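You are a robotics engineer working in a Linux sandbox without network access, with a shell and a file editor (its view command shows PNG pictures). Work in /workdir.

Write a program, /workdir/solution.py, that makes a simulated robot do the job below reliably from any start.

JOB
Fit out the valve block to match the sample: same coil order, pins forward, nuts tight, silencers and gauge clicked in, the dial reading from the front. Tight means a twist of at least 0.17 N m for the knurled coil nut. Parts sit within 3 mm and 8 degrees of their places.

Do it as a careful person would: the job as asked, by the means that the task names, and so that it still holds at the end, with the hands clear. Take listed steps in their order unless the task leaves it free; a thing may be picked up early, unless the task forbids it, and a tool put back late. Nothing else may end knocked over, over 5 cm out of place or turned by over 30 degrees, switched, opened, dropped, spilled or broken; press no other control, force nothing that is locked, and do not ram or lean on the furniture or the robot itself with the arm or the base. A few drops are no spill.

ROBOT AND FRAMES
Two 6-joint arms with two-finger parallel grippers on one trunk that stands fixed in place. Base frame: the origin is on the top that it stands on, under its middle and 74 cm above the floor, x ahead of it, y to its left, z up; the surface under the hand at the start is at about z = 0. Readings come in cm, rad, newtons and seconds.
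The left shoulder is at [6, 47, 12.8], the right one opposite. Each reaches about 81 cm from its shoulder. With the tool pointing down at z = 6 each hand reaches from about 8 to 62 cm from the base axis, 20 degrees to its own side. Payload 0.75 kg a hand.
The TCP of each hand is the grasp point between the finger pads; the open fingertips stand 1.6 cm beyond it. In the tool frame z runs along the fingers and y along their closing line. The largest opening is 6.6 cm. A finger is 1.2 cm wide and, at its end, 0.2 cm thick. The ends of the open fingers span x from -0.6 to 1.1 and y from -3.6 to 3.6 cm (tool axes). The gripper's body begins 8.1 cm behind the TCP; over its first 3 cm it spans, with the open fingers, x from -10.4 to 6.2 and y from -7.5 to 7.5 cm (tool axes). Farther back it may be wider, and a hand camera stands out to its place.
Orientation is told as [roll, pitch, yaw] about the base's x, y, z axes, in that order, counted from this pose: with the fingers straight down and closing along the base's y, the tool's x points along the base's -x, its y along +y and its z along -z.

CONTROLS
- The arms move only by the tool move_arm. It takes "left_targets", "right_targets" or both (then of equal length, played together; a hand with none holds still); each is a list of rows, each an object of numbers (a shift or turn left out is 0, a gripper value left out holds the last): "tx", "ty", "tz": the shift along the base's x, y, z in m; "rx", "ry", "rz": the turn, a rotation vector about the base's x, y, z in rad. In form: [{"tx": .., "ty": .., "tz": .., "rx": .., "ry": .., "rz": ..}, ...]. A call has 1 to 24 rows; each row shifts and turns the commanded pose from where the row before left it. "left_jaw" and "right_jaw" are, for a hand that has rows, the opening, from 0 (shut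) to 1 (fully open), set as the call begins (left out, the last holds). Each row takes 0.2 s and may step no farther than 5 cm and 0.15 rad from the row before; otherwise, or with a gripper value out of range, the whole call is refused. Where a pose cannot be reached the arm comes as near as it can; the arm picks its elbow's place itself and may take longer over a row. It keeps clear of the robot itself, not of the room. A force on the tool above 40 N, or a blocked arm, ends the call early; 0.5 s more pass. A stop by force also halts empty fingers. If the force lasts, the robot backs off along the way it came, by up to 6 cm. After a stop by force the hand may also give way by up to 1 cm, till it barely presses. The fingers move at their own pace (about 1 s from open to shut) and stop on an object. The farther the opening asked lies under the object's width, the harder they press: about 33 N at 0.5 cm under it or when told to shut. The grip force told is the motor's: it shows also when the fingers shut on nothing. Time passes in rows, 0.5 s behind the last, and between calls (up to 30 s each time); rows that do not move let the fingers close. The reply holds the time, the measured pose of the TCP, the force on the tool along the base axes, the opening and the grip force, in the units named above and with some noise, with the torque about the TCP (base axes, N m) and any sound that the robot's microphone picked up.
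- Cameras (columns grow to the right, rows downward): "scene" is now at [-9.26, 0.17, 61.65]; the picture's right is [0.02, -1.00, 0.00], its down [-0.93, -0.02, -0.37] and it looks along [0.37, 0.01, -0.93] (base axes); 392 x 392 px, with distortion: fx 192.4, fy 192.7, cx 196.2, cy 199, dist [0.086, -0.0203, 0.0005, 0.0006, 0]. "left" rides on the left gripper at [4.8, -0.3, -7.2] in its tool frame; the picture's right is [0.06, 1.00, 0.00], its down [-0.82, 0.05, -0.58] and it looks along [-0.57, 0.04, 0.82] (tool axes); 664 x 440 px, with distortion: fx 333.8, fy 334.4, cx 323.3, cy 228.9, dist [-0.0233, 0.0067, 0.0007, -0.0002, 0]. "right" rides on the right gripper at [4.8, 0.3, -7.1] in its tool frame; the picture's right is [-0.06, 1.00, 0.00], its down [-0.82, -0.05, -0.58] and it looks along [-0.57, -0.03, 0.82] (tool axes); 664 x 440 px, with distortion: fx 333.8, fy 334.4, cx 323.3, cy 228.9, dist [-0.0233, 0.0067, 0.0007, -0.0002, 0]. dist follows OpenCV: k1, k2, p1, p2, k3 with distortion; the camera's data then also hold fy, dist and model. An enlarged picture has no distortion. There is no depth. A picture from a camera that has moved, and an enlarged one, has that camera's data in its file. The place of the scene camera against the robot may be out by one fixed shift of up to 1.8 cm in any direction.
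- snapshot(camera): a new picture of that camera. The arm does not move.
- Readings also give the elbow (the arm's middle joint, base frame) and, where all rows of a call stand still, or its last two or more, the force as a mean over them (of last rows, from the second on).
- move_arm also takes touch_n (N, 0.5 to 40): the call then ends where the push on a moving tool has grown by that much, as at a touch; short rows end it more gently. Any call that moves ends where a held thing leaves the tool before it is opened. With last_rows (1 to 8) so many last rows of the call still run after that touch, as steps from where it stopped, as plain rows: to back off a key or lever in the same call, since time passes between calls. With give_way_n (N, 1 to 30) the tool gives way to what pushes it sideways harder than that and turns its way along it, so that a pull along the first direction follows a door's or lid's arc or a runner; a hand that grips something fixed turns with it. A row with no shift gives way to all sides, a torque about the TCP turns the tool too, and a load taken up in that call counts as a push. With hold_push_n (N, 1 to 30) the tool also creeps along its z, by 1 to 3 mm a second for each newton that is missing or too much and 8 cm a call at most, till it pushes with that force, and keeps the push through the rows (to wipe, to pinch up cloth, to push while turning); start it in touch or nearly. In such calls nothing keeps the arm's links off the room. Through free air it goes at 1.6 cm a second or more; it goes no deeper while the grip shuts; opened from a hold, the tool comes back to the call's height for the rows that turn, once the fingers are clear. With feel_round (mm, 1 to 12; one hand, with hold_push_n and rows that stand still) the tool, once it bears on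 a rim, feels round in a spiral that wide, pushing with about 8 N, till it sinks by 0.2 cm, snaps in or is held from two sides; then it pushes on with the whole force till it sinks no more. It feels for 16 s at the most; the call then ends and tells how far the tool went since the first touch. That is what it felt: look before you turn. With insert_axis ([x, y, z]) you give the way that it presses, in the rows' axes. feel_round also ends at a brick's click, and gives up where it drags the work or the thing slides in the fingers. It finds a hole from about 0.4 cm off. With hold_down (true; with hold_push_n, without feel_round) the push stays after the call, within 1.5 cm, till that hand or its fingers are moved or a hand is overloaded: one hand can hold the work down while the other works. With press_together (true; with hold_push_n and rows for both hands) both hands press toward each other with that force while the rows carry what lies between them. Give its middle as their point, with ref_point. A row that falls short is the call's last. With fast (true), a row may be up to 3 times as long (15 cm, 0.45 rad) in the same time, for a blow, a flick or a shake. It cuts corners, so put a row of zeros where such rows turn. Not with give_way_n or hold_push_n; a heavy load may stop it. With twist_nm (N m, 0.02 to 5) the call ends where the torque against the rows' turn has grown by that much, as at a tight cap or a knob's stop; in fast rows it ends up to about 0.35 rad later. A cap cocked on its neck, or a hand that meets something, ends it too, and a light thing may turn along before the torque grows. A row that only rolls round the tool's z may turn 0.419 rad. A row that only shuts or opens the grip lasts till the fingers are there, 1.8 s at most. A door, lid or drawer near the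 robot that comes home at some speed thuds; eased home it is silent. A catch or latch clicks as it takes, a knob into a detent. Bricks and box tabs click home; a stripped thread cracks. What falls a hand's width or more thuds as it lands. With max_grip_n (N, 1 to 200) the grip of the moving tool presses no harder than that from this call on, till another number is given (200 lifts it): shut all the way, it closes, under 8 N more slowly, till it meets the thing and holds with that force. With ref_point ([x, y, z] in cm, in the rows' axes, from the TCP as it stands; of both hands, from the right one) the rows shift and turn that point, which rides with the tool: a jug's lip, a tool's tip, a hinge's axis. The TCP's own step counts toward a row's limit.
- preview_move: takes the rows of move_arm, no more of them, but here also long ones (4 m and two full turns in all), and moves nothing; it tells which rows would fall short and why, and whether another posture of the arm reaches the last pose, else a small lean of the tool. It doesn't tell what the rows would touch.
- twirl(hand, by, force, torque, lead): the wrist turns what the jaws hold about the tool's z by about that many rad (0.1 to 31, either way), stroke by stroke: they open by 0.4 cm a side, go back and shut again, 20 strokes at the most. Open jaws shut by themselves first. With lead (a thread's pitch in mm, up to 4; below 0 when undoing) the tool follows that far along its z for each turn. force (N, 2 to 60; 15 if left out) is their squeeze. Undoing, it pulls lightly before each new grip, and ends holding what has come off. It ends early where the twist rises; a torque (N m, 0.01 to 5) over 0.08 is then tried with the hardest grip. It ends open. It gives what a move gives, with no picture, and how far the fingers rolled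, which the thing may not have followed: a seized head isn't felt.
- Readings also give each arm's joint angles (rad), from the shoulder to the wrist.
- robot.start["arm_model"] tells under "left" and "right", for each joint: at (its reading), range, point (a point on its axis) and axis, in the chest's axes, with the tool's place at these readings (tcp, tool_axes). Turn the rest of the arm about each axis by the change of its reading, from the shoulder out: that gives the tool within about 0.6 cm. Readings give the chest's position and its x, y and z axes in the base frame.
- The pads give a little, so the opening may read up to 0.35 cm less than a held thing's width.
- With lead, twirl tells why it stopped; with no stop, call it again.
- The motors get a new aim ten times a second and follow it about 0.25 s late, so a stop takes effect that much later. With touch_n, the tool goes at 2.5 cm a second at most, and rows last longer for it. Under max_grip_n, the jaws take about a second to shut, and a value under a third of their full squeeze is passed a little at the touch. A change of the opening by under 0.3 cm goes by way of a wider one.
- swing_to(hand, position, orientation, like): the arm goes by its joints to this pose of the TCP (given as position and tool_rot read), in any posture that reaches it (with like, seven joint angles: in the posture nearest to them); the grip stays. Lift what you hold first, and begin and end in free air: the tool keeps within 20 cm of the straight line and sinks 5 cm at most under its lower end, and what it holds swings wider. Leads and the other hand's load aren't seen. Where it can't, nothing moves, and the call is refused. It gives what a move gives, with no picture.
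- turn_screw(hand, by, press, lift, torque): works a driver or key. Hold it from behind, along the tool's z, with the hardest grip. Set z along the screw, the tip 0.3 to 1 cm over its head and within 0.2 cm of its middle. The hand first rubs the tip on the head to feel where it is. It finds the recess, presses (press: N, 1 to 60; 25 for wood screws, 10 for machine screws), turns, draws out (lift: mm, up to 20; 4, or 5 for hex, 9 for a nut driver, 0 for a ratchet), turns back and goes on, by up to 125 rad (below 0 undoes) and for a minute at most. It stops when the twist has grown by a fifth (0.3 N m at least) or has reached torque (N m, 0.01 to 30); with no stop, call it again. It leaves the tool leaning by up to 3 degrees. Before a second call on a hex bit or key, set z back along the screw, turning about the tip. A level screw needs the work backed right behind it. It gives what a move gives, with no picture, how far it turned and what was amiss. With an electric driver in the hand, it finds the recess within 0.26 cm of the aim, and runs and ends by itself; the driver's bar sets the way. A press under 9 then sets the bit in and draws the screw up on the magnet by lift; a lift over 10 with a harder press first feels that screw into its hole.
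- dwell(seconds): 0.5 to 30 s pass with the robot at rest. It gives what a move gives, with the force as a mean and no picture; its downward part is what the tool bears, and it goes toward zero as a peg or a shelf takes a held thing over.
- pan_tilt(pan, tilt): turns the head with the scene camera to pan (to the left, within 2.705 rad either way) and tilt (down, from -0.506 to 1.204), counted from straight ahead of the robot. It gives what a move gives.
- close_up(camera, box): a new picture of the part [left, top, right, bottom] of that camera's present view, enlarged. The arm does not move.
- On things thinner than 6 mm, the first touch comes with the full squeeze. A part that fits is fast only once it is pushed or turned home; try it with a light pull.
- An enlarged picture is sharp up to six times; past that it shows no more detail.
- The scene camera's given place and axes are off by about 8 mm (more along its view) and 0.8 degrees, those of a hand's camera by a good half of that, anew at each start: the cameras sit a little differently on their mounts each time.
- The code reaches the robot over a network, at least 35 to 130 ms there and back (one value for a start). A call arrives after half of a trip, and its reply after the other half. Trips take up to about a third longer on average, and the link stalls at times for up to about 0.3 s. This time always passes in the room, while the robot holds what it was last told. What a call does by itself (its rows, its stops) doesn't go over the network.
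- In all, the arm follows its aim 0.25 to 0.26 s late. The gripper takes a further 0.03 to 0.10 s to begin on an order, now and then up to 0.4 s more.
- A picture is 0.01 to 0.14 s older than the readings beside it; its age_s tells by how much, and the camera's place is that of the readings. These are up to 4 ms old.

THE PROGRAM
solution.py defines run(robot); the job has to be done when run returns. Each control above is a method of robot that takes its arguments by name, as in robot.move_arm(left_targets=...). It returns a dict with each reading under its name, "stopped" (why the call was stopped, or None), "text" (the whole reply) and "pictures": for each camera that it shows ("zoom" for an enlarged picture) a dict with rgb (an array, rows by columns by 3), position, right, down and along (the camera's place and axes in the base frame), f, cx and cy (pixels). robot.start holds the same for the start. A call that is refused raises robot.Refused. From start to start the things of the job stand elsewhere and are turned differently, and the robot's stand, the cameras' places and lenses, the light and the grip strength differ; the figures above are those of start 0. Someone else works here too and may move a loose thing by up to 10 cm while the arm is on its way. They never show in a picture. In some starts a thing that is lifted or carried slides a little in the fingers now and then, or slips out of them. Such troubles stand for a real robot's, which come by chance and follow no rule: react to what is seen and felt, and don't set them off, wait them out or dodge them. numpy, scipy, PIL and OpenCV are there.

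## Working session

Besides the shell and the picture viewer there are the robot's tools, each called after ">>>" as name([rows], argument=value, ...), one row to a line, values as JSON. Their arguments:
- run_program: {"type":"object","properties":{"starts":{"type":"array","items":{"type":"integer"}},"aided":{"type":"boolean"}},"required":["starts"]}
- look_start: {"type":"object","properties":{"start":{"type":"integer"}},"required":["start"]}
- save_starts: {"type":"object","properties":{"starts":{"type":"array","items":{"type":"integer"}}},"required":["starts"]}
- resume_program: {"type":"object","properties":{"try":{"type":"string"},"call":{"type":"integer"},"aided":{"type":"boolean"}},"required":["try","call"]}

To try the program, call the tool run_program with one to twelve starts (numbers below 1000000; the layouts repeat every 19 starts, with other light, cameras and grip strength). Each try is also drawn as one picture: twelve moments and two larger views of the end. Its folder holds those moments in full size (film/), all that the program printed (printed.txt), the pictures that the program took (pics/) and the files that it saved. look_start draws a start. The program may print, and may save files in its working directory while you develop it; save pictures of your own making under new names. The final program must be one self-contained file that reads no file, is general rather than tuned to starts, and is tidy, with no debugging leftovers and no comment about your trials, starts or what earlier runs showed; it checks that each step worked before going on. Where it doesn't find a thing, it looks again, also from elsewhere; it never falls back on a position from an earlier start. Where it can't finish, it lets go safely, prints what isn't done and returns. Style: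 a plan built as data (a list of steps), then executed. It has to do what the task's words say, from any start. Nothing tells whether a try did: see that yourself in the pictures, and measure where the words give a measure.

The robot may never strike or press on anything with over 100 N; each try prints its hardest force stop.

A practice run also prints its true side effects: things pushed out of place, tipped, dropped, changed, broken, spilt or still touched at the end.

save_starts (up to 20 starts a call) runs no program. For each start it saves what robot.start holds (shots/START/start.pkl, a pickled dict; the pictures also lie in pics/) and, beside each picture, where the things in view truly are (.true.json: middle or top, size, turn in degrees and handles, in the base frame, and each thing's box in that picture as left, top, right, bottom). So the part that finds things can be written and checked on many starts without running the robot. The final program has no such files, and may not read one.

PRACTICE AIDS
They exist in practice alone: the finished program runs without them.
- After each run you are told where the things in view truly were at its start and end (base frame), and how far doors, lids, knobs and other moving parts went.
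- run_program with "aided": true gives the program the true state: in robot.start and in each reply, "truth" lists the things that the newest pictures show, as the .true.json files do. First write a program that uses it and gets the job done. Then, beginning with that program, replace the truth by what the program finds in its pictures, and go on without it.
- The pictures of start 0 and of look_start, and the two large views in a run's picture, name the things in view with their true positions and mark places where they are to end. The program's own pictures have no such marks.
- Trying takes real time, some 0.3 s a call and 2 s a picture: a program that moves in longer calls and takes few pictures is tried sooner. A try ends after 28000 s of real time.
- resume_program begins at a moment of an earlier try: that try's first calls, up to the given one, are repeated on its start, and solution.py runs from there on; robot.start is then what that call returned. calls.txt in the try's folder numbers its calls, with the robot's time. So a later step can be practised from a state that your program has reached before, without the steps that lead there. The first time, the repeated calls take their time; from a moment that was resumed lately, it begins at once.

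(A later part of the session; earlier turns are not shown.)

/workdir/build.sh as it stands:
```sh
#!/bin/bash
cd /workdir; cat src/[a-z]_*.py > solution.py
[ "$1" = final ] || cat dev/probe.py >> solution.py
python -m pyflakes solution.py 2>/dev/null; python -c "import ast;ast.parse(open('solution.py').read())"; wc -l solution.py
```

```bash
cd /workdir; cat src/i_job*
```

```text
# ---------------------------------------------------------------------------- the job

Step = namedtuple("Step", "name action part seat after")
Load = namedtuple("Load", "arm part grip held origin")
NUT_OPENING, MOST_TURNS, TIGHT = 4.2, 11, 0.27
SEATED, STARTED = 0.22, 1.05
FEEL_AROUND = [(0, 0), (0, 0), (0.13, 0), (-0.13, 0), (0, 0.13), (0, -0.13),
               (0.16, 0.16), (-0.16, -0.16), (0.16, -0.16), (-0.16, 0.16)]


def is_home(frame, seat, play):
    """Whether a part stands straight at its seat, no more than the play above it."""
    return apart(frame, seat) < 0.25 and -0.25 < frame[2, 3] - seat[2, 3] < play and frame[2, 2] > 0.997


def faces_front(part, frame, seat):
    return not part.has_front or abs(wrap(heading(frame) - heading(seat))) < np.radians(5.5)


class Job:
    """Carries the parts to the block and fastens them."""

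    def __init__(self, robot):
        self.bench = Bench(robot)
        self.scene = Scene(self.bench)
        self.troubles = (Trouble, robot.Refused)
        self.load = None
        self.tried = []
        self.at_seat = False

    # ------------------------------------------------------------------------ looking

    @staticmethod
    def sight(arm, part, guess):
        """The pose of a part that should be near the guess; None if it is not."""
        score, frame = match([arm.look(apply(guess, part.shape.corners), 0.8)], part, guess, 0.8)
        return frame if score > 0.45 and norm(gap(guess, frame)[3:]) < 0.4 else None

    def sight_load(self, view):
        """Finds out how the part lies in the fingers now."""
        arm, part, grip, held, origin = self.load
        pivot = shift(*apply(held, grip.middle))

        def fit(angle, swing):
            guess = arm.tool @ pivot @ turn(y=angle) @ inverse(pivot) @ held
            return match([view], part, guess, 0.8, (0.5, 0.1, 0.5, 0.01, swing, 0.01), arm.tool, is_upright(origin))

        steady = fit(0, 0.004)
        swung = max((fit(angle, 0.16) for angle in (0, 0.2, -0.2, 0.4, -0.4)), key=lambda entry: entry[0])
        score, frame = swung if swung[0] > steady[0] + 0.1 else steady
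        if score < 0.35:
            raise Trouble(f"the {part.name} is not to be seen in the fingers")
        self.load = self.load._replace(held=inverse(arm.tool) @ frame)

    def confirm(self, arm, step, play):
        """Checks that the part sits right, from where the hand is and else from above."""
        part, seat = step.part, self.bench.block @ step.seat
        for look in (functools.partial(self.sight, arm), self.scene.inspect):
            frame = look(part, shift(z=(play - SEATED) / 2) @ seat)
            if frame is not None and is_home(frame, seat, play) and faces_front(part, frame, seat):
                return
        raise Trouble(f"the {part.name} does not sit right")

    # ------------------------------------------------------------------------ carrying

    def close_on(self, part, frame, move):
        """Brings the fingers round the part, looking on the way, and shuts them."""
        arm = move.arm
        self.tried.append(frame @ move.grasp)
        self.bench.go(arm, raised(frame @ move.grasp))
        arm.grip(opening_for(move.grip, frame))
        for back in (3.0, 1.0, 0.0):
            target = frame @ move.grasp @ shift(z=-back)
            arm.glide(target)
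            if norm(gap(arm.tool, target)[:3]) > 0.8:
                raise Trouble(f"something is in the way to the {part.name}")
            frame = self.sight(arm, part, frame)
            if frame is None:
                raise Trouble(f"the {part.name} is no longer where it was")
        arm.settle(frame @ move.grasp, within=0.07, leeway=0.15)
        arm.grip(0)
        if abs(arm.width + 0.1 - move.grip.width) > 0.3:
            raise Trouble(f"the fingers did not close on the {part.name}")
        held = inverse(arm.tool) @ frame
        self.load = Load(arm, part, move.grip, shift(y=-apply(held, move.grip.middle)[1]) @ held, frame)

    def holds(self):
        return self.load is not None and self.load.arm.width > self.load.grip.width - 0.6

    def entry(self, goal):
        """How far above the goal the held part meets its hole or its tube."""
        if self.load.part.has_stem:
            return PORT_DEPTH * is_upright(goal)
        place = inverse(self.bench.block) @ goal
        return max(TUBE_TOP - place[2, 3], 0) * any(apart(place, tube) < 1 for tube in TUBES)

    def aim(self, goal):
        """Holds the part over the goal and looks at both. Gives the goal as the hand sees it."""
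        arm, part, held, entry = self.load.arm, self.load.part, self.load.held, self.entry(goal)
        arm.glide(shift(z=entry + (4.0 if part is GAUGE else 2.2)) @ goal @ inverse(held))
        if not self.holds():
            raise Trouble(f"the {part.name} slipped out of the fingers")
        view = arm.look(np.vstack([apply(arm.tool @ held, part.shape.corners), apply(goal, circle(4, entry))]), 0.8)
        self.sight_load(view)
        hiding = self.scene.solids(self.scene.fitted + [(part, arm.tool @ self.load.held)])
        view.blinds += [(solid, 0.15) for solid in hiding]
        fit = Fit(BLOCK, [view], self.bench.block, [0.15] * 3 + [0.004] * 3, 0.25)
        return fit.pose @ inverse(self.bench.block) @ goal if fit.support > 0.7 and fit.count > 15 else goal

    def put(self, goal):
        """Lowers the part until it has entered its hole or tube. Gives the tool's pose for the goal."""
        arm, entry = self.load.arm, self.entry(goal)
        over = shift(z=entry + 2.2) @ goal @ inverse(self.load.held)
        self.bench.go(arm, shift(z=max(TRAVEL_HEIGHT - over[2, 3], 0)) @ over)
        for offset in FEEL_AROUND:
            seated = self.aim(goal) @ inverse(self.load.held)
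            seated = shift(*(turn(z=heading(seated))[:2, :2] @ offset)) @ seated
            arm.glide(shift(z=entry + 0.45) @ seated, 0.6)
            if entry < 0.5:
                return seated
            arm.settle(shift(z=entry + 0.45) @ seated, self.load.held[:3, 3])
            for depth in (0.8, 1.1):
                arm.glide(shift(z=entry - depth) @ seated, 0.3, free=False)
                if gap(seated, arm.tool)[2] < entry - min(0.45, 0.22 * entry):
                    return seated
                if arm.force[2] > 9:
                    break
        raise Trouble(f"the {self.load.part.name} does not go into its place")

    def set_down(self, goal):
        """Puts the part at the goal and lets go once it rests. A stem is left loose in its hole."""
        arm, seated = self.load.arm, self.put(goal)
        for depth in () if self.load.part.has_stem and is_upright(goal) else (0.1, 0.4):
            arm.glide(shift(z=-depth) @ seated, 0.5, free=False)
            if gap(seated, arm.tool)[2] < 0.1 or arm.force[2] > 8:
                break
        self.let_go(arm)

    def let_go(self, arm):
        self.load = None
        arm.grip(arm.opening)
        if arm.tool[2, 3] < TRAVEL_HEIGHT - 1:
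            arm.withdraw(arm.tool @ shift(z=-3), 0.8)
            self.bench.rise(arm)

    def fetch(self, step, play):
        """Takes a part so that it can go to its seat, and gives that move; None if it is there already."""
        part, seat = step.part, self.bench.block @ step.seat
        frame = self.scene.inspect(part, shift(z=0.5) @ seat) if self.at_seat else None
        if frame is not None and is_home(frame, seat, play):
            if faces_front(part, frame, seat):
                return None
            if part is GAUGE:
                return self.turn_gauge(step, frame)
        self.at_seat = False
        frame = self.scene.find(part) if frame is None else frame
        for _ in range(5):
            move = Planner(self.scene, part, seat, self.tried).next_move(frame)
            self.close_on(part, frame, move)
            move.arm.withdraw(shift(z=2.5) @ move.arm.tool, 0.6)
            if move.stage == TO_SEAT:
                self.at_seat = True
                return move
            self.set_down(move.goal)
            frame = self.scene.inspect(part, move.goal)
            if frame is None:
                break
        raise Trouble(f"the {part.name} does not get to its place")

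    def recover(self):
        """Sets down what is held, gets the hands clear and forgets where the loose parts were."""
        if self.holds():
            try:
                self.set_down(self.load.origin)
            except self.troubles as trouble:
                print(f"While putting a part back: {trouble}")
        if self.holds():
            arm, self.load = self.load.arm, None
            with contextlib.suppress(Stopped):
                arm.glide(shift(z=2 - arm.tool[2, 3]) @ arm.tool, 0.3, free=False, touch_n=14)
        self.scene.loose = []
        for arm in self.bench.arms:
            self.let_go(arm)

    # ------------------------------------------------------------------------ the steps

    def slide_on(self, step):
        move = self.fetch(step, SEATED)
        if move:
            self.set_down(move.goal)
            self.confirm(move.arm, step, SEATED)

    def screw_on(self, step):
        move = self.fetch(step, STARTED)
        if move:
            self.put(move.goal)
            self.let_go(move.arm)
            self.confirm(move.arm, step, STARTED)
        self.confirm(self.tighten(self.bench.block @ step.seat), step, SEATED)

    @staticmethod
    def free_roll(arm):
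        """The readings between which the last joint can turn where the tool is."""
        free = []
        for end in (-2.8, 2.8):
            for angle in np.linspace(end, arm.read[5], 8):
                if arm.can_follow([np.linspace(arm.read, np.r_[arm.read[:5], angle], 20)]):
                    break
            free.append(angle)
        return free

    def tighten(self, seat):
        """Runs the nut down stroke by stroke and twists it tight. Gives the arm that did it."""
        grip = NUT.grips[0]
        axis = shift(*seat[:3, 3]) @ shift(z=grip.middle[2] + grip.short + 0.15)
        tools = [(arm, axis @ spin @ DOWN) for arm in self.bench.arms for spin in SPINS]
        for arm, tool in easiest_first(tools, NUT_OPENING, self.scene.fixed):
            if self.bench.can_go(arm, raised(tool), tool):
                break
        else:
            raise Trouble("neither hand reaches the nut")
        self.bench.go(arm, raised(tool))
        arm.grip(NUT_OPENING)
        arm.glide(tool, 0.8)
        clockwise = int(np.sign(arm.chain.axes[5] @ arm.chain.tool[:3, 2]))
        first, last = self.free_roll(arm)[::clockwise]

        def take_hold(force):
            arm.roll(first)
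            arm.settle(axis @ turn(z=heading(arm.tool @ DOWN)) @ DOWN, within=0.06, leeway=0.22)
            arm.grip(0, force)
            if abs(arm.width + 0.07 - grip.width) > 0.2:
                raise Trouble("the fingers did not close on the nut")

        for _ in range(int(MOST_TURNS * 2 * np.pi / max(abs(last - first), 1.0))):
            take_hold(15)
            try:
                arm.roll(last, 0.3, twist_nm=0.09)
                resists = arm.twist > 0.13
            except Stopped:
                resists = True
            arm.grip(NUT_OPENING)
            if resists:
                take_hold(28)
                for _ in range(8):
                    arm.roll(arm.command[5] + 0.07 * clockwise)
                    if arm.twist >= TIGHT:
                        self.let_go(arm)
                        return arm
                arm.grip(NUT_OPENING)
        raise Trouble("the nut does not get tight")

    def click_in(self, step):
        move = self.fetch(step, SEATED)
        if not move:
            return
        arm, move.arm.heard = move.arm, ""
        seated = self.put(move.goal)
        for depth in np.arange(0, 1.6, 0.25):
            if "snap" in arm.heard or arm.force[2] > 22:
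                break
            arm.glide(shift(z=-depth) @ seated, 0.3, free=False)
        self.let_go(arm)
        if "snap" not in arm.heard.split("pop")[-1]:
            raise Trouble(f"the {step.part.name} has not clicked in")
        self.confirm(arm, step, SEATED)

    def turn_gauge(self, step, frame):
        """Turns the gauge in its port until the dial reads from the front."""
        seat = self.bench.block @ step.seat
        batch = list(grasps(GAUGE, frame, GAUGE.grips, LEANS[0]))
        move = Planner(self.scene, GAUGE, seat, []).choose(frame, batch, [seat], TO_SEAT)
        if not move:
            raise Trouble("neither hand can turn the gauge")
        self.close_on(GAUGE, frame, move)
        held, self.load = self.load.held, None
        move.arm.roll(move.arm.joints_for(seat @ inverse(held))[5], 0.15)
        self.let_go(move.arm)
        self.confirm(move.arm, step, SEATED)

    def perform(self, step):
        """Tries a step until it has worked, a few times at most."""
        self.tried, self.at_seat = [], False
        for attempt in range(6):
            try:
                if attempt:
                    self.recover()
                step.action(self, step)
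                self.scene.fitted.append((step.part, self.bench.block @ step.seat))
                return True
            except self.troubles as trouble:
                print(f"{step.name}: {trouble}")
        self.stand_down()
        return False

    def stand_down(self):
        """Lets go of everything and parks the hands."""
        try:
            self.recover()
            for arm in self.bench.arms:
                self.bench.park(arm)
        except self.troubles as trouble:
            print(f"While getting the hands clear: {trouble}")


def make_plan(coils):
    sides = ("left", "middle", "right")
    plan = [Step(f"{side} coil on", Job.slide_on, part, seat, None)
            for side, part, seat in zip(sides, coils, COIL_SEATS)]
    plan += [Step(f"{side} nut tight", Job.screw_on, NUT, seat, f"{side} coil on")
             for side, seat in zip(sides, NUT_SEATS)]
    return plan + [Step("left silencer in", Job.click_in, SILENCER, PORT_SEATS[0], None),
                   Step("right silencer in", Job.click_in, SILENCER, PORT_SEATS[2], None),
                   Step("gauge in", Job.click_in, GAUGE, PORT_SEATS[1], None)]


def run(robot):
    job = Job(robot)
    undone = []
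    try:
        plan = make_plan(job.scene.explore())
    except job.troubles as trouble:
        plan, undone = [], [f"the whole job, as {trouble}"]
    for step in plan:
        if step.after in undone or not job.perform(step):
            undone.append(step.name)
    job.stand_down()
    print("Not done: " + ", ".join(undone) if undone else "Done.")
```

```bash
cd /workdir; ./build.sh
```

```text
1749 solution.py
```

>>> run_program(starts=[3,10,13,14], aided=true)

```text
start 3: the program ran to its end; ended at 1362 s after 756 calls; force stops 0; side effects: none; picture: runs/019_start3/film.png
truly, at the start (base frame, cm): green valve coil middle [8.1, 26.7, 2.3], turned -111.0 degrees; orange valve coil middle [5.7, 22.3, 2.3], turned -125.0 degrees; blue valve coil middle [10.7, 31.3, 2.3], turned -115.0 degrees; knurled coil nut middle [5.5, 34.3, 1.5], turned -119.0 degrees; knurled coil nut middle [3.2, 28.1, 1.5], turned 149.0 degrees; knurled coil nut middle [0.4, 25.2, 1.5], turned -119.0 degrees; silencer middle [4.4, -13.5, 3.2], turned -89.0 degrees; silencer middle [4.5, -18.0, 3.2], turned -89.0 degrees; pressure gauge middle [4.5, -24.0, 2.7], turned -89.0 degrees; kit board middle [5.6, 28.3, 0.4], turned -119.0 degrees; green parts bin middle [45.5, -23.0, 3.8], turned -88.0 degrees
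truly, at the end (base frame, cm): green valve coil middle [17.9, 12.2, 6.7], turned -91.0 degrees; orange valve coil middle [17.9, 6.9, 6.7], turned -90.0 degrees; blue valve coil middle [17.9, 1.8, 6.7], turned -90.0 degrees; knurled coil nut middle [18.5, 12.2, 8.9], turned -45.0 degrees; knurled coil nut middle [18.5, 1.8, 8.9], turned -155.0 degrees; knurled coil nut middle [18.5, 7.0, 8.9], turned -21.0 degrees; silencer middle [11.9, 0.8, 3.4], turned -125.0 degrees; silencer middle [11.9, 13.2, 3.4], turned -100.0 degrees; pressure gauge middle [11.9, 7.0, 2.9], turned -90.0 degrees; green parts bin middle [45.5, -23.0, 3.8], turned -88.0 degrees; kit board middle [5.6, 28.3, 0.4], turned -119.0 degrees
left coil on: the left arm was stopped: stopped in row 1 (left hand): the held thing left the tool; the commanded pose is now the measured one
left coil on: the left arm was stopped: stopped in row 7 (left hand): the held thing left the tool; the commanded pose is now the measured one
left silencer in: neither hand can take the silencer to its place
Done.
calls 756 real 1803 cpu 190

start 10: the program ran to its end; ended at 934 s after 522 calls; force stops 0; side effects: none; picture: runs/019_start10/film.png
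truly, at the start (base frame, cm): green valve coil middle [9.4, 29.3, 2.3], turned -7.0 degrees; orange valve coil middle [11.7, 24.7, 2.3], turned -80.0 degrees; blue valve coil middle [8.9, 34.6, 2.3], turned -70.0 degrees; knurled coil nut middle [1.2, 33.3, 1.5], turned 51.0 degrees; knurled coil nut middle [4.5, 28.0, 1.5], turned -74.0 degrees; knurled coil nut middle [5.9, 23.0, 1.5], turned -74.0 degrees; silencer middle [24.4, -14.3, 3.2], turned -125.0 degrees; silencer middle [21.8, -18.0, 3.2], turned -125.0 degrees; pressure gauge middle [14.5, -27.2, 2.0], turned -148.0 degrees; kit board middle [7.4, 28.8, 0.4], turned -74.0 degrees; kit board middle [20.5, -18.9, 1.1], turned -125.0 degrees; green parts bin middle [50.5, -23.0, 3.8], turned -88.0 degrees
truly, at the end (base frame, cm): green valve coil middle [22.9, 12.2, 6.7], turned -90.0 degrees; orange valve coil middle [22.9, 7.0, 6.7], turned -90.0 degrees; blue valve coil middle [22.9, 1.8, 6.7], turned -93.0 degrees; knurled coil nut middle [23.5, 1.8, 8.9], turned 90.0 degrees; knurled coil nut middle [23.5, 12.2, 8.9], turned 3.0 degrees; knurled coil nut middle [23.5, 7.0, 8.9], turned 1.0 degrees; silencer middle [16.9, 0.8, 3.4], turned -147.0 degrees; silencer middle [16.9, 13.2, 3.4], turned -124.0 degrees; pressure gauge middle [16.9, 7.0, 2.9], turned -90.0 degrees; kit board middle [20.7, -18.7, 1.1], turned -125.0 degrees; green parts bin middle [50.5, -23.0, 3.8], turned -88.0 degrees; kit board middle [7.4, 28.8, 0.4], turned -74.0 degrees
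Done.
calls 522 real 1227 cpu 88

start 13: the program ran to its end; ended at 1193 s after 640 calls; force stops 0; side effects: none; picture: runs/019_start13/film.png
truly, at the start (base frame, cm): green valve coil middle [27.2, 20.5, 2.3], turned -65.0 degrees; orange valve coil middle [28.7, 15.6, 2.3], turned -79.0 degrees; blue valve coil middle [25.6, 25.5, 2.3], turned -69.0 degrees; knurled coil nut middle [19.9, 23.7, 1.5], turned -73.0 degrees; knurled coil nut middle [21.4, 18.7, 1.5], turned -73.0 degrees; knurled coil nut middle [23.0, 13.8, 1.5], turned -73.0 degrees; silencer middle [29.0, -20.1, 2.5], turned 132.0 degrees; silencer middle [8.1, -18.7, 3.2], turned -57.0 degrees; pressure gauge middle [13.0, -28.8, 2.0], turned -177.0 degrees; kit board middle [24.3, 19.6, 0.4], turned -73.0 degrees; kit board middle [8.5, -20.3, 1.1], turned -57.0 degrees; green parts bin middle [50.5, -38.0, 3.8], turned -88.0 degrees
truly, at the end (base frame, cm): green valve coil middle [22.9, -2.8, 6.7], turned -90.0 degrees; orange valve coil middle [22.9, -8.0, 6.7], turned -90.0 degrees; blue valve coil middle [22.9, -13.2, 6.7], turned -90.0 degrees; knurled coil nut middle [23.5, -2.8, 8.9], turned -20.0 degrees; knurled coil nut middle [23.5, -8.0, 8.9], turned -169.0 degrees; knurled coil nut middle [23.5, -13.2, 8.9], turned -154.0 degrees; silencer middle [16.9, -1.8, 3.4], turned 109.0 degrees; silencer middle [16.9, -14.2, 3.4], turned -102.0 degrees; pressure gauge middle [16.9, -8.0, 2.9], turned -90.0 degrees; green parts bin middle [50.5, -38.0, 3.8], turned -88.0 degrees; kit board middle [24.3, 19.7, 0.4], turned -73.0 degrees; green parts bin middle [50.5, 71.0, 3.8], turned -87.0 degrees; kit board middle [8.5, -20.2, 1.1], turned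 -57.0 degrees
right coil on: the coil is no longer where it was
Done.
calls 640 real 1580 cpu 153

start 14: the program ran to its end; ended at 1067 s after 599 calls; force stops 0; side effects: none; picture: runs/019_start14/film.png
truly, at the start (base frame, cm): green valve coil middle [13.5, 24.7, 2.3], turned -86.0 degrees; orange valve coil middle [13.2, 19.6, 2.3], turned -100.0 degrees; blue valve coil middle [13.8, 29.9, 2.3], turned -90.0 degrees; knurled coil nut middle [7.8, 30.3, 1.5], turned -94.0 degrees; knurled coil nut middle [7.5, 25.1, 1.5], turned -94.0 degrees; knurled coil nut middle [7.2, 19.9, 1.5], turned -94.0 degrees; silencer middle [4.2, -9.2, 3.2], turned -79.0 degrees; silencer middle [5.0, -13.6, 3.2], turned -79.0 degrees; pressure gauge middle [7.1, -24.2, 2.0], turned 64.0 degrees; kit board middle [10.5, 24.9, 0.4], turned -94.0 degrees; green parts bin middle [50.5, -28.0, 3.8], turned -88.0 degrees
truly, at the end (base frame, cm): green valve coil middle [22.9, 7.1, 6.7], turned -87.0 degrees; orange valve coil middle [22.9, 2.0, 6.7], turned -90.0 degrees; blue valve coil middle [22.9, -3.2, 6.7], turned -90.0 degrees; knurled coil nut middle [23.5, -3.2, 8.9], turned -77.0 degrees; knurled coil nut middle [23.5, 7.2, 8.9], turned -19.0 degrees; knurled coil nut middle [23.5, 2.0, 8.9], turned -35.0 degrees; silencer middle [16.9, -4.2, 3.4], turned 33.0 degrees; silencer middle [16.9, 8.2, 3.4], turned -124.0 degrees; pressure gauge middle [16.9, 2.0, 2.9], turned -90.0 degrees; green parts bin middle [50.5, -28.0, 3.8], turned -88.0 degrees; kit board middle [10.5, 24.9, 0.4], turned -94.0 degrees
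Done.
calls 599 real 1374 cpu 90
```

```bash
cd /workdir; cut -c1-230 runs/019_start3/trace.txt | head -120
```

```text
83   survey coi(7,22) coi(12,31) coi(9,27) nut(6,34) nut(1,25) nut(4,28) gau(6,-24) sil(5,-18) sil(5,-14) sil(18,11 L) sil(39,-26 L)
83 boards ['[ 4.19 -20.26 8.73 -11.06]', '[ 2.85 -27.92 8.8 -10.98]', '[ 0.86 -24.92 8.71 -11.06]', '[ 0.86 -27.92 8.77 -11.6 ]', '[54.62 31.21 58.35 52.2 ]']
83 block [12.55 6.98 2.4 0. 0. 0.91] 18
83 perform (left coil on) cpu 48
86     identify coil 1 False 0.91 [ 9.01 26.4 0.8 0.21 0.02 -20.4 ] up [-0. 0. 1.]
86   survey coi(7,22) coi(11,31) coi(9,26) nut(6,34) nut(1,25) nut(4,28) gau(6,-24) sil(5,-18) sil(5,-14) sil(18,11 L) sil(39,-26 L)
86   inspect (coil, [ 9.34 26.56 0.5 0. 0. -18. ]) -> [ 9.01 26.4 0.8 0.21 0.02 -20.4 ]
87   next_move ([ 9.01 26.4 0.8 0.21 0.02 -20.4 ]) -> (left, w2.20, [-0. 0. 2.25 0. -0. 0. ], [19.07 12.29 5.2 0. 0. 0.91], 0)
91   sight (coil, [ 9.01 26.4 0.8 0.21 0.02 -20.4 ]) -> [ 9.02 26.42 0.83 0. -0.9 -20.47]
91       score 0.86
93   sight (coil, [ 9.02 26.42 0.83 0. -0.9 -20.47]) -> [ 9.06 26.39 0.8 -0.11 -1.18 -20.37]
93       score 0.83
95   sight (coil, [ 9.06 26.39 0.8 -0.11 -1.18 -20.37]) -> [ 9.02 26.41 0.8 -0.06 -0.91 -20.5 ]
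95       score 0.81
99    TEXT move_arm ['stopped in row 1 (left hand): the held thing left the tool; the commanded pose is now the measured one']
99 PRINT left coil on: the left arm was stopped: stopped in row 1 (left hand): the held thing left the tool; the commanded pose is now the measured one
99 recover () cpu 51
107     identify coil 1 False 0.15 [ 19.02 10.67 5.23 -0.2 -0.18 171.48] up [-0. -0. 1.]
110     identify coil 2 True 0.17 [17.25 12.17 8.1 -0.57 68.82 0.85] up [-0.93 0. 0.36]
110   inspect (coil, [19.07 12.29 5.7 0. 0. 0.91]) -> None
120   survey coi(7,22) coi(12,31) nut(6,34) nut(1,25) coi(10,27) nut(4,28) gau(5,-24) sil(5,-18) sil(5,-14) sil(18,11 L) sil(39,-19 L) coi(40,-25 L)
126     identify coil 2 True 0.91 [ 9.23 26.49 0.78 0.21 -0.36 -22.14] up [0.01 0. 1. ]
126   survey coi(6,22) coi(9,26) nut(6,34) nut(3,28) coi(12,31) nut(1,25) gau(5,-24) sil(5,-18) sil(5,-14) sil(18,11 L) sil(39,-19 L) coi(40,-25 L)
126   inspect (coil, [ 9.56 26.67 0.5 0. 0. -18. ]) -> [ 9.23 26.49 0.78 0.21 -0.36 -22.14]
127   next_move ([ 9.23 26.49 0.78 0.21 -0.36 -22.14]) -> (left, w2.20, [ 0. 0. 2.25 0. 0. 180.01], [19.07 12.29 5.2 0. 0. 0.91], 0)
131   sight (coil, [ 9.23 26.49 0.78 0.21 -0.36 -22.14]) -> [ 9.22 26.45 0.8 -0.22 -0.34 -22.17]
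131       score 0.85
133   sight (coil, [ 9.22 26.45 0.8 -0.22 -0.34 -22.17]) -> [ 9.23 26.45 0.77 -0.17 -0.37 -22.11]
133       score 0.83
135   sight (coil, [ 9.23 26.45 0.77 -0.17 -0.37 -22.11]) -> [ 9.22 26.46 0.8 -0.26 -0.32 -22.11]
135       score 0.83
139    TEXT move_arm ['stopped in row 7 (left hand): the held thing left the tool; the commanded pose is now the measured one']
139 PRINT left coil on: the left arm was stopped: stopped in row 7 (left hand): the held thing left the tool; the commanded pose is now the measured one
139 recover () cpu 76
148     identify coil 2 True 0.05 [ 18.26 12.15 8.89 21.48 -3.62 -169.37] up [ 0.24 0.06 -0.97]
148   inspect (coil, [19.07 12.29 5.7 0. 0. 0.91]) -> None
158   survey coi(7,22) coi(12,31) nut(6,34) nut(1,25) nut(4,28) coi(14,24) gau(6,-24) sil(5,-18) sil(5,-14) sil(18,11 L) sil(39,-26 L) coi(40,-25 L)
164     identify coil 2 True 0.88 [ 12.7 24.69 0.42 3.57 16.18 -24.24] up [-0.28 0. 0.96]
164   survey coi(11,31) coi(13,24) coi(7,22) nut(6,34) nut(1,25) nut(4,28) gau(6,-24) sil(5,-18) sil(5,-14) sil(18,11 L) sil(39,-26 L) coi(40,-25 L)
164   inspect (coil, [ 13.53 24.36 0.5 0. 0. -36. ]) -> [ 12.7 24.69 0.42 3.57 16.18 -24.24]
165   next_move ([ 12.7 24.69 0.42 3.57 16.18 -24.24]) -> (left, w2.20, [ -0.43 0. 2.9 0. -33.64 0. ], [ 12.7 10.09 2.4 0. 0. -89.09], 1)
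169   sight (coil, [ 12.7 24.69 0.42 3.57 16.18 -24.24]) -> [ 12.66 24.72 0.45 3.7 16.92 -24.1 ]
169       score 0.84
171   sight (coil, [ 12.66 24.72 0.45 3.7 16.92 -24.1 ]) -> [ 12.65 24.72 0.41 3.82 17.01 -24.22]
171       score 0.80
173   sight (coil, [ 12.65 24.72 0.41 3.82 17.01 -24.22]) -> [ 12.65 24.73 0.45 3.87 17.06 -24.08]
173       score 0.76
179     load coil like 0.80 swung 0.80 held [-1.25 0.02 -2.55 0.12 33.63 -0.01] change [-0.02 0.02 0.02 -0. -0.16 0.12]
179     aim [ 0.04 -0.01 0.01 -0.07 0.05 -0.02]
181       push to z 5.12 off [ 0.14 -0.01 0.07] F [-0.6 -0.7 4.2] w 2.11
190     identify coil 2 True 0.88 [ 12.81 10.03 2.42 -0.46 0.42 -89.26] up [ 0. -0.01 1. ]
190   survey coi(13,10) sil(18,16 L) nut(18,6) sil(20,4 L) coi(11,31) coi(7,22) nut(6,34) nut(1,25) nut(4,28) gau(6,-24) sil(5,-18) sil(5,-14) sil(18,11 L) sil(39,-26 L) coi(40,-25 L)
190   inspect (coil, [ 12.7 10.09 2.4 0. 0. -89.09]) -> [ 12.81 10.03 2.42 -0.46 0.42 -89.26]
191   next_move ([ 12.81 10.03 2.42 -0.46 0.42 -89.26]) -> (left, w2.20, [-0. 0. 2.25 0. -0. 0. ], [19.07 12.29 5.2 0. 0. 0.91], 0)
195   sight (coil, [ 12.81 10.03 2.42 -0.46 0.42 -89.26]) -> [ 12.87 10.01 2.41 -0.76 -0.83 -89.14]
195       score 0.83
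197   sight (coil, [ 12.87 10.01 2.41 -0.76 -0.83 -89.14]) -> [ 12.85 9.98 2.38 -1.02 -0.77 -89.24]
197       score 0.82
199   sight (coil, [ 12.85 9.98 2.38 -1.02 -0.77 -89.24]) -> [ 12.84 9.98 2.37 -0.96 -0.6 -89.23]
199       score 0.85
208     load coil like 0.74 swung 0.75 held [ 0.07 0.04 -2.16 0.54 -0.26 -0.1 ] change [ 0.03 0.03 0.03 -0.28 -0.11 -0.19]
208     aim [-0.01 0. 0.01 0. -0. 0. ]
212       push to z 10.77 off [ 0.05 -0.03 -0.01] F [ 1.1 -0.1 2.9] w 2.11
213       push to z 7.27 off [ 0.03 -0.01 0.07] F [-0.3 0.8 7.2] w 2.11
217   sight (coil, [19.07 12.29 5.2 0. 0. 0.91]) -> [19.04 12.27 5.29 0.24 -0.61 0.63]
217       score 0.71
217     confirm 0.71 [-0.03 -0.02 0.09 0.25 -0.61 -0.28]
217 perform (middle coil on) cpu 112
220     identify coil 1 False 0.94 [ 6.56 21.85 0.82 0.16 -0.19 -34.35] up [0. 0. 1.]
220   survey coi(7,22) sil(18,16 L) nut(18,6) sil(20,4 L) coi(11,31) nut(6,34) nut(1,25) nut(4,28) gau(6,-24) sil(5,-18) sil(5,-14) sil(18,11 L) sil(39,-26 L) coi(40,-25 L)
220   inspect (coil, [ 6.81 21.97 0.5 0. 0. -36. ]) -> [ 6.56 21.85 0.82 0.16 -0.19 -34.35]
221   next_move ([ 6.56 21.85 0.82 0.16 -0.19 -34.35]) -> (left, w2.20, [-0. 0. 2.25 0. -0. 0. ], [19.15 7.09 5.2 0. 0. 0.91], 0)
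225   sight (coil, [ 6.56 21.85 0.82 0.16 -0.19 -34.35]) -> [ 6.56 21.81 0.85 -0.4 -1.05 -34.43]
225       score 0.89
227   sight (coil, [ 6.56 21.81 0.85 -0.4 -1.05 -34.43]) -> [ 6.59 21.8 0.82 -0.4 -1.07 -34.47]
227       score 0.84
229   sight (coil, [ 6.59 21.8 0.82 -0.4 -1.07 -34.47]) -> [ 6.59 21.82 0.81 -0.31 -1.18 -34.45]
229       score 0.89
236     load coil like 0.83 swung 0.83 held [-0.11 0.05 -2.28 0.8 0.92 -0.25] change [ 0.08 0.03 -0.02 -0.39 0.61 0.34]
236     aim [-0. 0.01 -0.01 0.05 0.03 0.02]
241       push to z 10.88 off [ 0.02 -0.07 0.75] F [-1.9 4.7 18.1] w 2.11
243     load coil like 0.83 swung 0.83 held [-0.12 0.04 -2.28 0.71 1.12 -0.42] change [ 0.01 -0. -0.01 0.1 0.2 0.16]
243     aim [ 0.02 0. -0.01 0.01 0.07 0.06]
246       push to z 10.87 off [ 0.02 -0.05 0.74] F [-2.3 5.2 18.9] w 2.11
248     load coil like 0.84 swung 0.84 held [-0.12 0.04 -2.28 0.7 1.09 -0.37] change [-0. 0. -0. 0. -0.03 -0.05]
248     aim [ 0.03 0.03 -0.02 -0.02 0.01 0.02]
252       push to z 10.86 off [ 0.03 0. -0.07] F [-1. 0.9 1.3] w 2.11
253       push to z 7.36 off [ 0.08 -0.07 0.18] F [-0.7 1.6 11.9] w 2.11
257   sight (coil, [19.15 7.09 5.2 0. 0. 0.91]) -> [19.17 7.07 5.3 0.23 -0.79 0.95]
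257       score 0.74
257     confirm 0.74 [ 0.02 -0.02 0.1 0.24 -0.78 0.04]
257 perform (right coil on) cpu 116
260     identify coil 1 False 0.94 [ 11.47 30.99 0.78 0.17 0.04 -24.38] up [-0. 0. 1.]
260   survey coi(12,31) sil(18,16 L) nut(18,6) sil(20,4 L) nut(6,34) nut(1,25) nut(4,28) gau(6,-24) sil(5,-18) sil(5,-14) sil(18,11 L) sil(39,-26 L) coi(40,-25 L)
260   inspect (coil, [ 11.47 31.09 0.5 0. 0. 162.01]) -> [ 11.47 30.99 0.78 0.17 0.04 -24.38]
261   next_move ([ 11.47 30.99 0.78 0.17 0.04 -24.38]) -> (left, w2.20, [-0. 0. 2.25 0. -0. 0. ], [19.24 1.89 5.2 0. 0. 0.91], 0)
265   sight (coil, [ 11.47 30.99 0.78 0.17 0.04 -24.38]) -> [ 11.47 31. 0.84 -0.19 -0.94 -24.56]
265       score 0.89
267   sight (coil, [ 11.47 31. 0.84 -0.19 -0.94 -24.56]) -> [ 11.51 31. 0.8 -0.14 -1.18 -24.42]
267       score 0.86
269   sight (coil, [ 11.51 31. 0.8 -0.14 -1.18 -24.42]) -> [ 11.5 31.02 0.78 -0.05 -1.06 -24.49]
269       score 0.88
279     load coil like 0.81 swung 0.81 held [ 0.03 0.02 -2.34 -0.05 0.08 -0.29] change [-0.05 0.02 0.02 -0.06 -0.17 0.19]
279     aim [0.02 0. 0. 0.07 0.06 0.01]
289       push to z 10.95 off [0.01 0.06 0.03] F [ 0.7 -1.8 2.5] w 2.11
290       push to z 7.45 off [-0.02 0.06 0.14] F [ 0.8 -3.3 6.4] w 2.11
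294   sight (coil, [19.24 1.89 5.2 0. 0. 0.91]) -> [19.22 1.97 5.31 0.38 -0.72 0.61]
294       score 0.76
294     confirm 0.76 [-0.01 0.08 0.11 0.38 -0.71 -0.3 ]
294 perform (left nut tight) cpu 119
297     identify nut 1 False 0.00 [18.5 5.91 0.5 0. 0. 0. ] up [0. 0. 1.]
300     identify nut 2 True 0.44 [ 19.85 7.01 7.37 65.15 68.78 -68.15] up [-1. 0. 0.04]
300   inspect (nut, [18.5 5.91 0.5 0. 0. 0. ]) -> None
303     identify nut 1 False 0.76 [ 5.66 34.07 0.7 -0.47 0.45 -0. ] up [-0.01 -0.01 1. ]
303   survey nut(6,34) sil(18,16 L) sil(20,4 L) nut(1,25) nut(4,28) gau(6,-24) sil(5,-18) sil(5,-14) sil(18,11 L) sil(39,-26 L) coi(40,-25 L)
303   inspect (nut, [ 6.09 34.26 0.5 0. 0. 0. ]) -> [ 5.66 34.07 0.7 -0.47 0.45 -0. ]
306   next_move ([ 5.66 34.07 0.7 -0.47 0.45 -0. ]) -> (left, w2.35, [ -0. -0.5 1.81 11.25 11.25 -89.5 ], [19.07 12.29 8.2 0. 0. 90.92], 0)
310   sight (nut, [ 5.66 34.07 0.7 -0.47 0.45 -0. ]) -> [ 5.67 34.07 0.84 -0.21 0.51 -0. ]
310       score 0.80
312   sight (nut, [ 5.67 34.07 0.84 -0.21 0.51 -0. ]) -> [ 5.68 34.07 0.81 -0.31 0.53 -0. ]
```

```bash
cd /workdir; cut -c1-230 runs/019_start3/trace.txt | sed -n '120,400p' | grep -v -E "sight \(|score|roll "
```

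```text
322     load nut like 0.69 swung 0.74 held [ -0.04 0.01 -1.94 -11.31 -11.25 89.12] change [-0.01 0.01 -0.06 0.14 -0.01 0.04]
322     aim [-0.02 0.03 0.02 -0.01 0.03 0.07]
332       push to z 10.49 off [ 0.01 -0.02 0.38] F [ 0.3 2.6 17.8] w 2.31
336     confirm 0.76 [-0.03 0.03 0.98 -0.21 0.32 -0. ]
385    TEXT move_arm ['stopped in row 16 (left hand): the torque grew by the amount asked; the commanded pose is now the measured one']
410    TEXT move_arm ['stopped in row 2 (left hand): the torque grew by the amount asked; the commanded pose is now the measured one']
424     confirm 0.74 [-0.01 -0.05 0.04 -0.3 -0.07 0. ]
424 perform (middle nut tight) cpu 129
428     identify nut 1 False 0.74 [ 0.74 24.91 0.76 -0.48 0.09 -0. ] up [-0. -0.01 1. ]
428   survey nut(4,28) nut(1,25) sil(18,16 L) sil(20,4 L) gau(6,-24) sil(5,-18) sil(5,-14) sil(18,11 L) sil(39,-26 L) coi(40,-25 L)
428   inspect (nut, [ 1.1 25.15 0.5 0. 0. 0. ]) -> [ 0.74 24.91 0.76 -0.48 0.09 -0. ]
429   next_move ([ 0.74 24.91 0.76 -0.48 0.09 -0. ]) -> (left, w2.35, [ 0. 0. 1.9 -0. -0. -112.51], [ 19.15 7.09 8.2 0. 0. 113.42], 0)
444     load nut like 0.58 swung 0.58 held [ 0.02 0.01 -1.82 0.43 0.53 112.16] change [-0. 0.02 0.03 -0.17 0.22 0. ]
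444     aim [-0.02 0.02 0.02 -0.08 0.06 -0.05]
447       push to z 10.44 off [ 0.01 -0. 0.34] F [ 0.8 -1.6 11.9] w 2.28
451     confirm 0.73 [-0.03 0.04 0.81 -0.03 0.01 -0. ]
507    TEXT move_arm ['stopped in row 18 (left hand): the torque grew by the amount asked; the commanded pose is now the measured one']
522     confirm 0.74 [-0.03 -0.03 0.08 -0.46 0.03 -0. ]
522 perform (right nut tight) cpu 132
526     identify nut 1 False 0.72 [ 3.48 27.79 0.6 -0.84 0.27 -0. ] up [-0. -0.01 1. ]
526   survey nut(4,28) sil(18,16 L) sil(20,4 L) gau(6,-24) sil(5,-18) sil(5,-14) sil(18,11 L) sil(39,-26 L) coi(40,-25 L)
526   inspect (nut, [ 3.5 27.89 0.5 0. 0. 0. ]) -> [ 3.48 27.79 0.6 -0.84 0.27 -0. ]
527   next_move ([ 3.48 27.79 0.6 -0.84 0.27 -0. ]) -> (left, w2.35, [ 0. 0. 1.9 -0. -0. -90.01], [19.24 1.89 8.2 0. 0. 90.92], 0)
542     load nut like 0.64 swung 0.65 held [-0.06 0.02 -1.97 0.42 0.52 90.05] change [ 0.01 0.02 0.01 0.09 0.03 -0. ]
542     aim [ 0.03 0. 0.02 -0.02 -0. 0.02]
549       push to z 10.59 off [-0.03 0.01 0.36] F [ 1.9 -2.3 7.3] w 2.31
552     confirm 0.72 [ 0.01 0.02 0.78 0.11 -0.01 -0. ]
605    TEXT move_arm ['stopped in row 20 (left hand): the torque grew by the amount asked; the commanded pose is now the measured one']
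621     confirm 0.72 [-0.01 -0.05 0.14 -0.67 0.06 -0. ]
621 perform (left silencer in) cpu 137
625     identify silencer 1 False 0.71 [16.8 12.65 3.44 -0.88 89.98 0.88] up [-1. -0. 0.]
625   survey sil(12,13) sil(20,4 L) gau(6,-24) sil(5,-18) sil(5,-14) sil(39,-26 L) coi(40,-25 L)
625   inspect (silencer, [ 18.08 15.61 1.3 69.29 69.29 -69.29]) -> [16.8 12.65 3.44 -0.88 89.98 0.88]
625   next_move TROUBLE neither hand can take the silencer to its place
625 PRINT left silencer in: neither hand can take the silencer to its place
625 recover () cpu 141
637   survey gau(6,-24) sil(5,-18) sil(5,-14) sil(39,-27 L) sil(1,-18 L) sil(10,11 L) sil(14,28 L) sil(59,-55 L)
643     identify silencer 2 True 0.72 [ 5.54 -18.11 0.73 -0.08 -0.09 0. ] up [ 0. -0. 1.]
643   survey gau(6,-24) sil(6,-18) sil(5,-14) sil(39,-27 L) sil(10,11 L) sil(14,28 L) sil(59,-55 L)
643   inspect (silencer, [ 5.24 -17.93 0.5 0. 0. 0. ]) -> [ 5.54 -18.11 0.73 -0.08 -0.09 0. ]
644   next_move ([ 5.54 -18.11 0.73 -0.08 -0.09 0. ]) -> (right, w1.56, [ 0. 0.09 4.14 11.25 -11.25 89.5 ], [ 12.45 13.18 0.9 0. 0. -21.59], 0)
664     load silencer like 0.72 swung 0.73 held [ -1.32 -0. -4.05 -11.52 11.25 -89.6 ] change [ 0.02 0.01 -0.01 0.04 0.23 -0.01]
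664     aim [ 0. 0.02 -0.01 -0.01 -0.01 0.02]
670       push to z 5.84 off [ 0.01 -0.01 -0.1 ] F [0.2 1.5 1.7] w 1.46
671       push to z 5.14 off [0.03 0.03 0.1 ] F [-0.1 2. 5.1] w 1.46
672    TEXT move_arm ['heard: snap']
672       push to z 4.89 off [ 0.01 -0.01 0.24] F [ 0.9 9. -2.7] w 1.46
676     confirm 0.82 [ 0.01 -0.02 0.03 -0.17 -0.01 0. ]
676 perform (right silencer in) cpu 171
684     identify silencer 2 True 0.72 [ 5.42 -13.64 0.74 0.14 -0.11 -0. ] up [0. 0. 1.]
684   survey sil(5,-14) sil(0,-19 L) gau(6,-24) sil(39,-27 L) sil(10,11 L) sil(14,28 L) sil(59,-55 L)
684   inspect (silencer, [ 5.18 -13.51 0.5 0. 0. 0. ]) -> [ 5.42 -13.64 0.74 0.14 -0.11 -0. ]
685   next_move ([ 5.42 -13.64 0.74 0.14 -0.11 -0. ]) -> (right, w1.56, [ 0. -0. 3.8 0. -0. 112.51], [ 12.65 0.78 0.9 0. 0. -44.09], 0)
701     load silencer like 0.74 swung 0.73 held [ 0.11 0. -3.7 0.09 -0.13 -112.08] change [ 0.03 -0. 0.02 0.14 0.36 -0. ]
701     aim [-0. 0.04 -0.03 0.02 -0.01 -0.01]
705       push to z 5.26 off [ 0. 0.04 -0.01] F [ 0.7 -1.6 3.7] w 1.46
706    TEXT move_arm ['heard: snap']
706       push to z 4.56 off [-0.02 -0.01 0.04] F [-0.5 -3.5 9.5] w 1.46
710     confirm 0.78 [-0.01 0.01 0.02 -0.01 0.01 -0. ]
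710 perform (gauge in) cpu 182
713     identify gauge 1 False 0.75 [ 5.69 -24.2 0.72 0.03 -0.45 1.84] up [0.01 0. 1. ]
713   survey gau(6,-24) nut(10,-19) sil(39,-27 L) sil(10,11 L) sil(14,28 L) sil(59,-55 L)
713   inspect (gauge, [ 5.74 -24.24 0.5 0. 0. 0. ]) -> [ 5.69 -24.2 0.72 0.03 -0.45 1.84]
714   next_move ([ 5.69 -24.2 0.72 0.03 -0.45 1.84]) -> (right, w4.00, [-0. -0. 3.7 0. -0. 45. ], [12.55 6.98 0.9 0. 0. 0.91], 0)
729     load gauge like 0.78 swung 0.80 held [ 0.02 0. -3.9 -0.34 0.88 -38.22] change [ 0.06 0.01 0.33 -0.09 0.95 -6.44]
729     aim [0. 0. 0. 0. 0. 0.]
735       push to z 5.50 off [0.25 0.1 1. ] F [ 0.3 -1.2 16.1] w 3.88
737     load gauge like 0.77 swung 0.77 held [ -0. 0. -4.13 -0.43 1.21 -37.72] change [ 0.02 0. 0.23 -0.03 0.34 -0.5 ]
737     aim [-0. -0.03 -0.02 -0.05 -0. 0.08]
746       push to z 5.71 off [0. 0.01 0.25] F [0. 1.8 2.6] w 3.88
747       push to z 5.01 off [-0.01 0.01 0.27] F [-0.1 -1.6 1.1] w 3.88
748       push to z 4.76 off [0.01 0.04 0.35] F [0.2 1.1 3.8] w 3.88
749    TEXT move_arm ['heard: snap']
749       push to z 4.51 off [-0.01 0.03 0.5 ] F [1.5 2.8 9.5] w 3.88
753     confirm 0.96 [-0.03 -0.01 0.02 -0.13 0.05 0.28]
753 recover () cpu 190
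756 PRINT Done.
756 PRINT calls 756 real 1803 cpu 190
```

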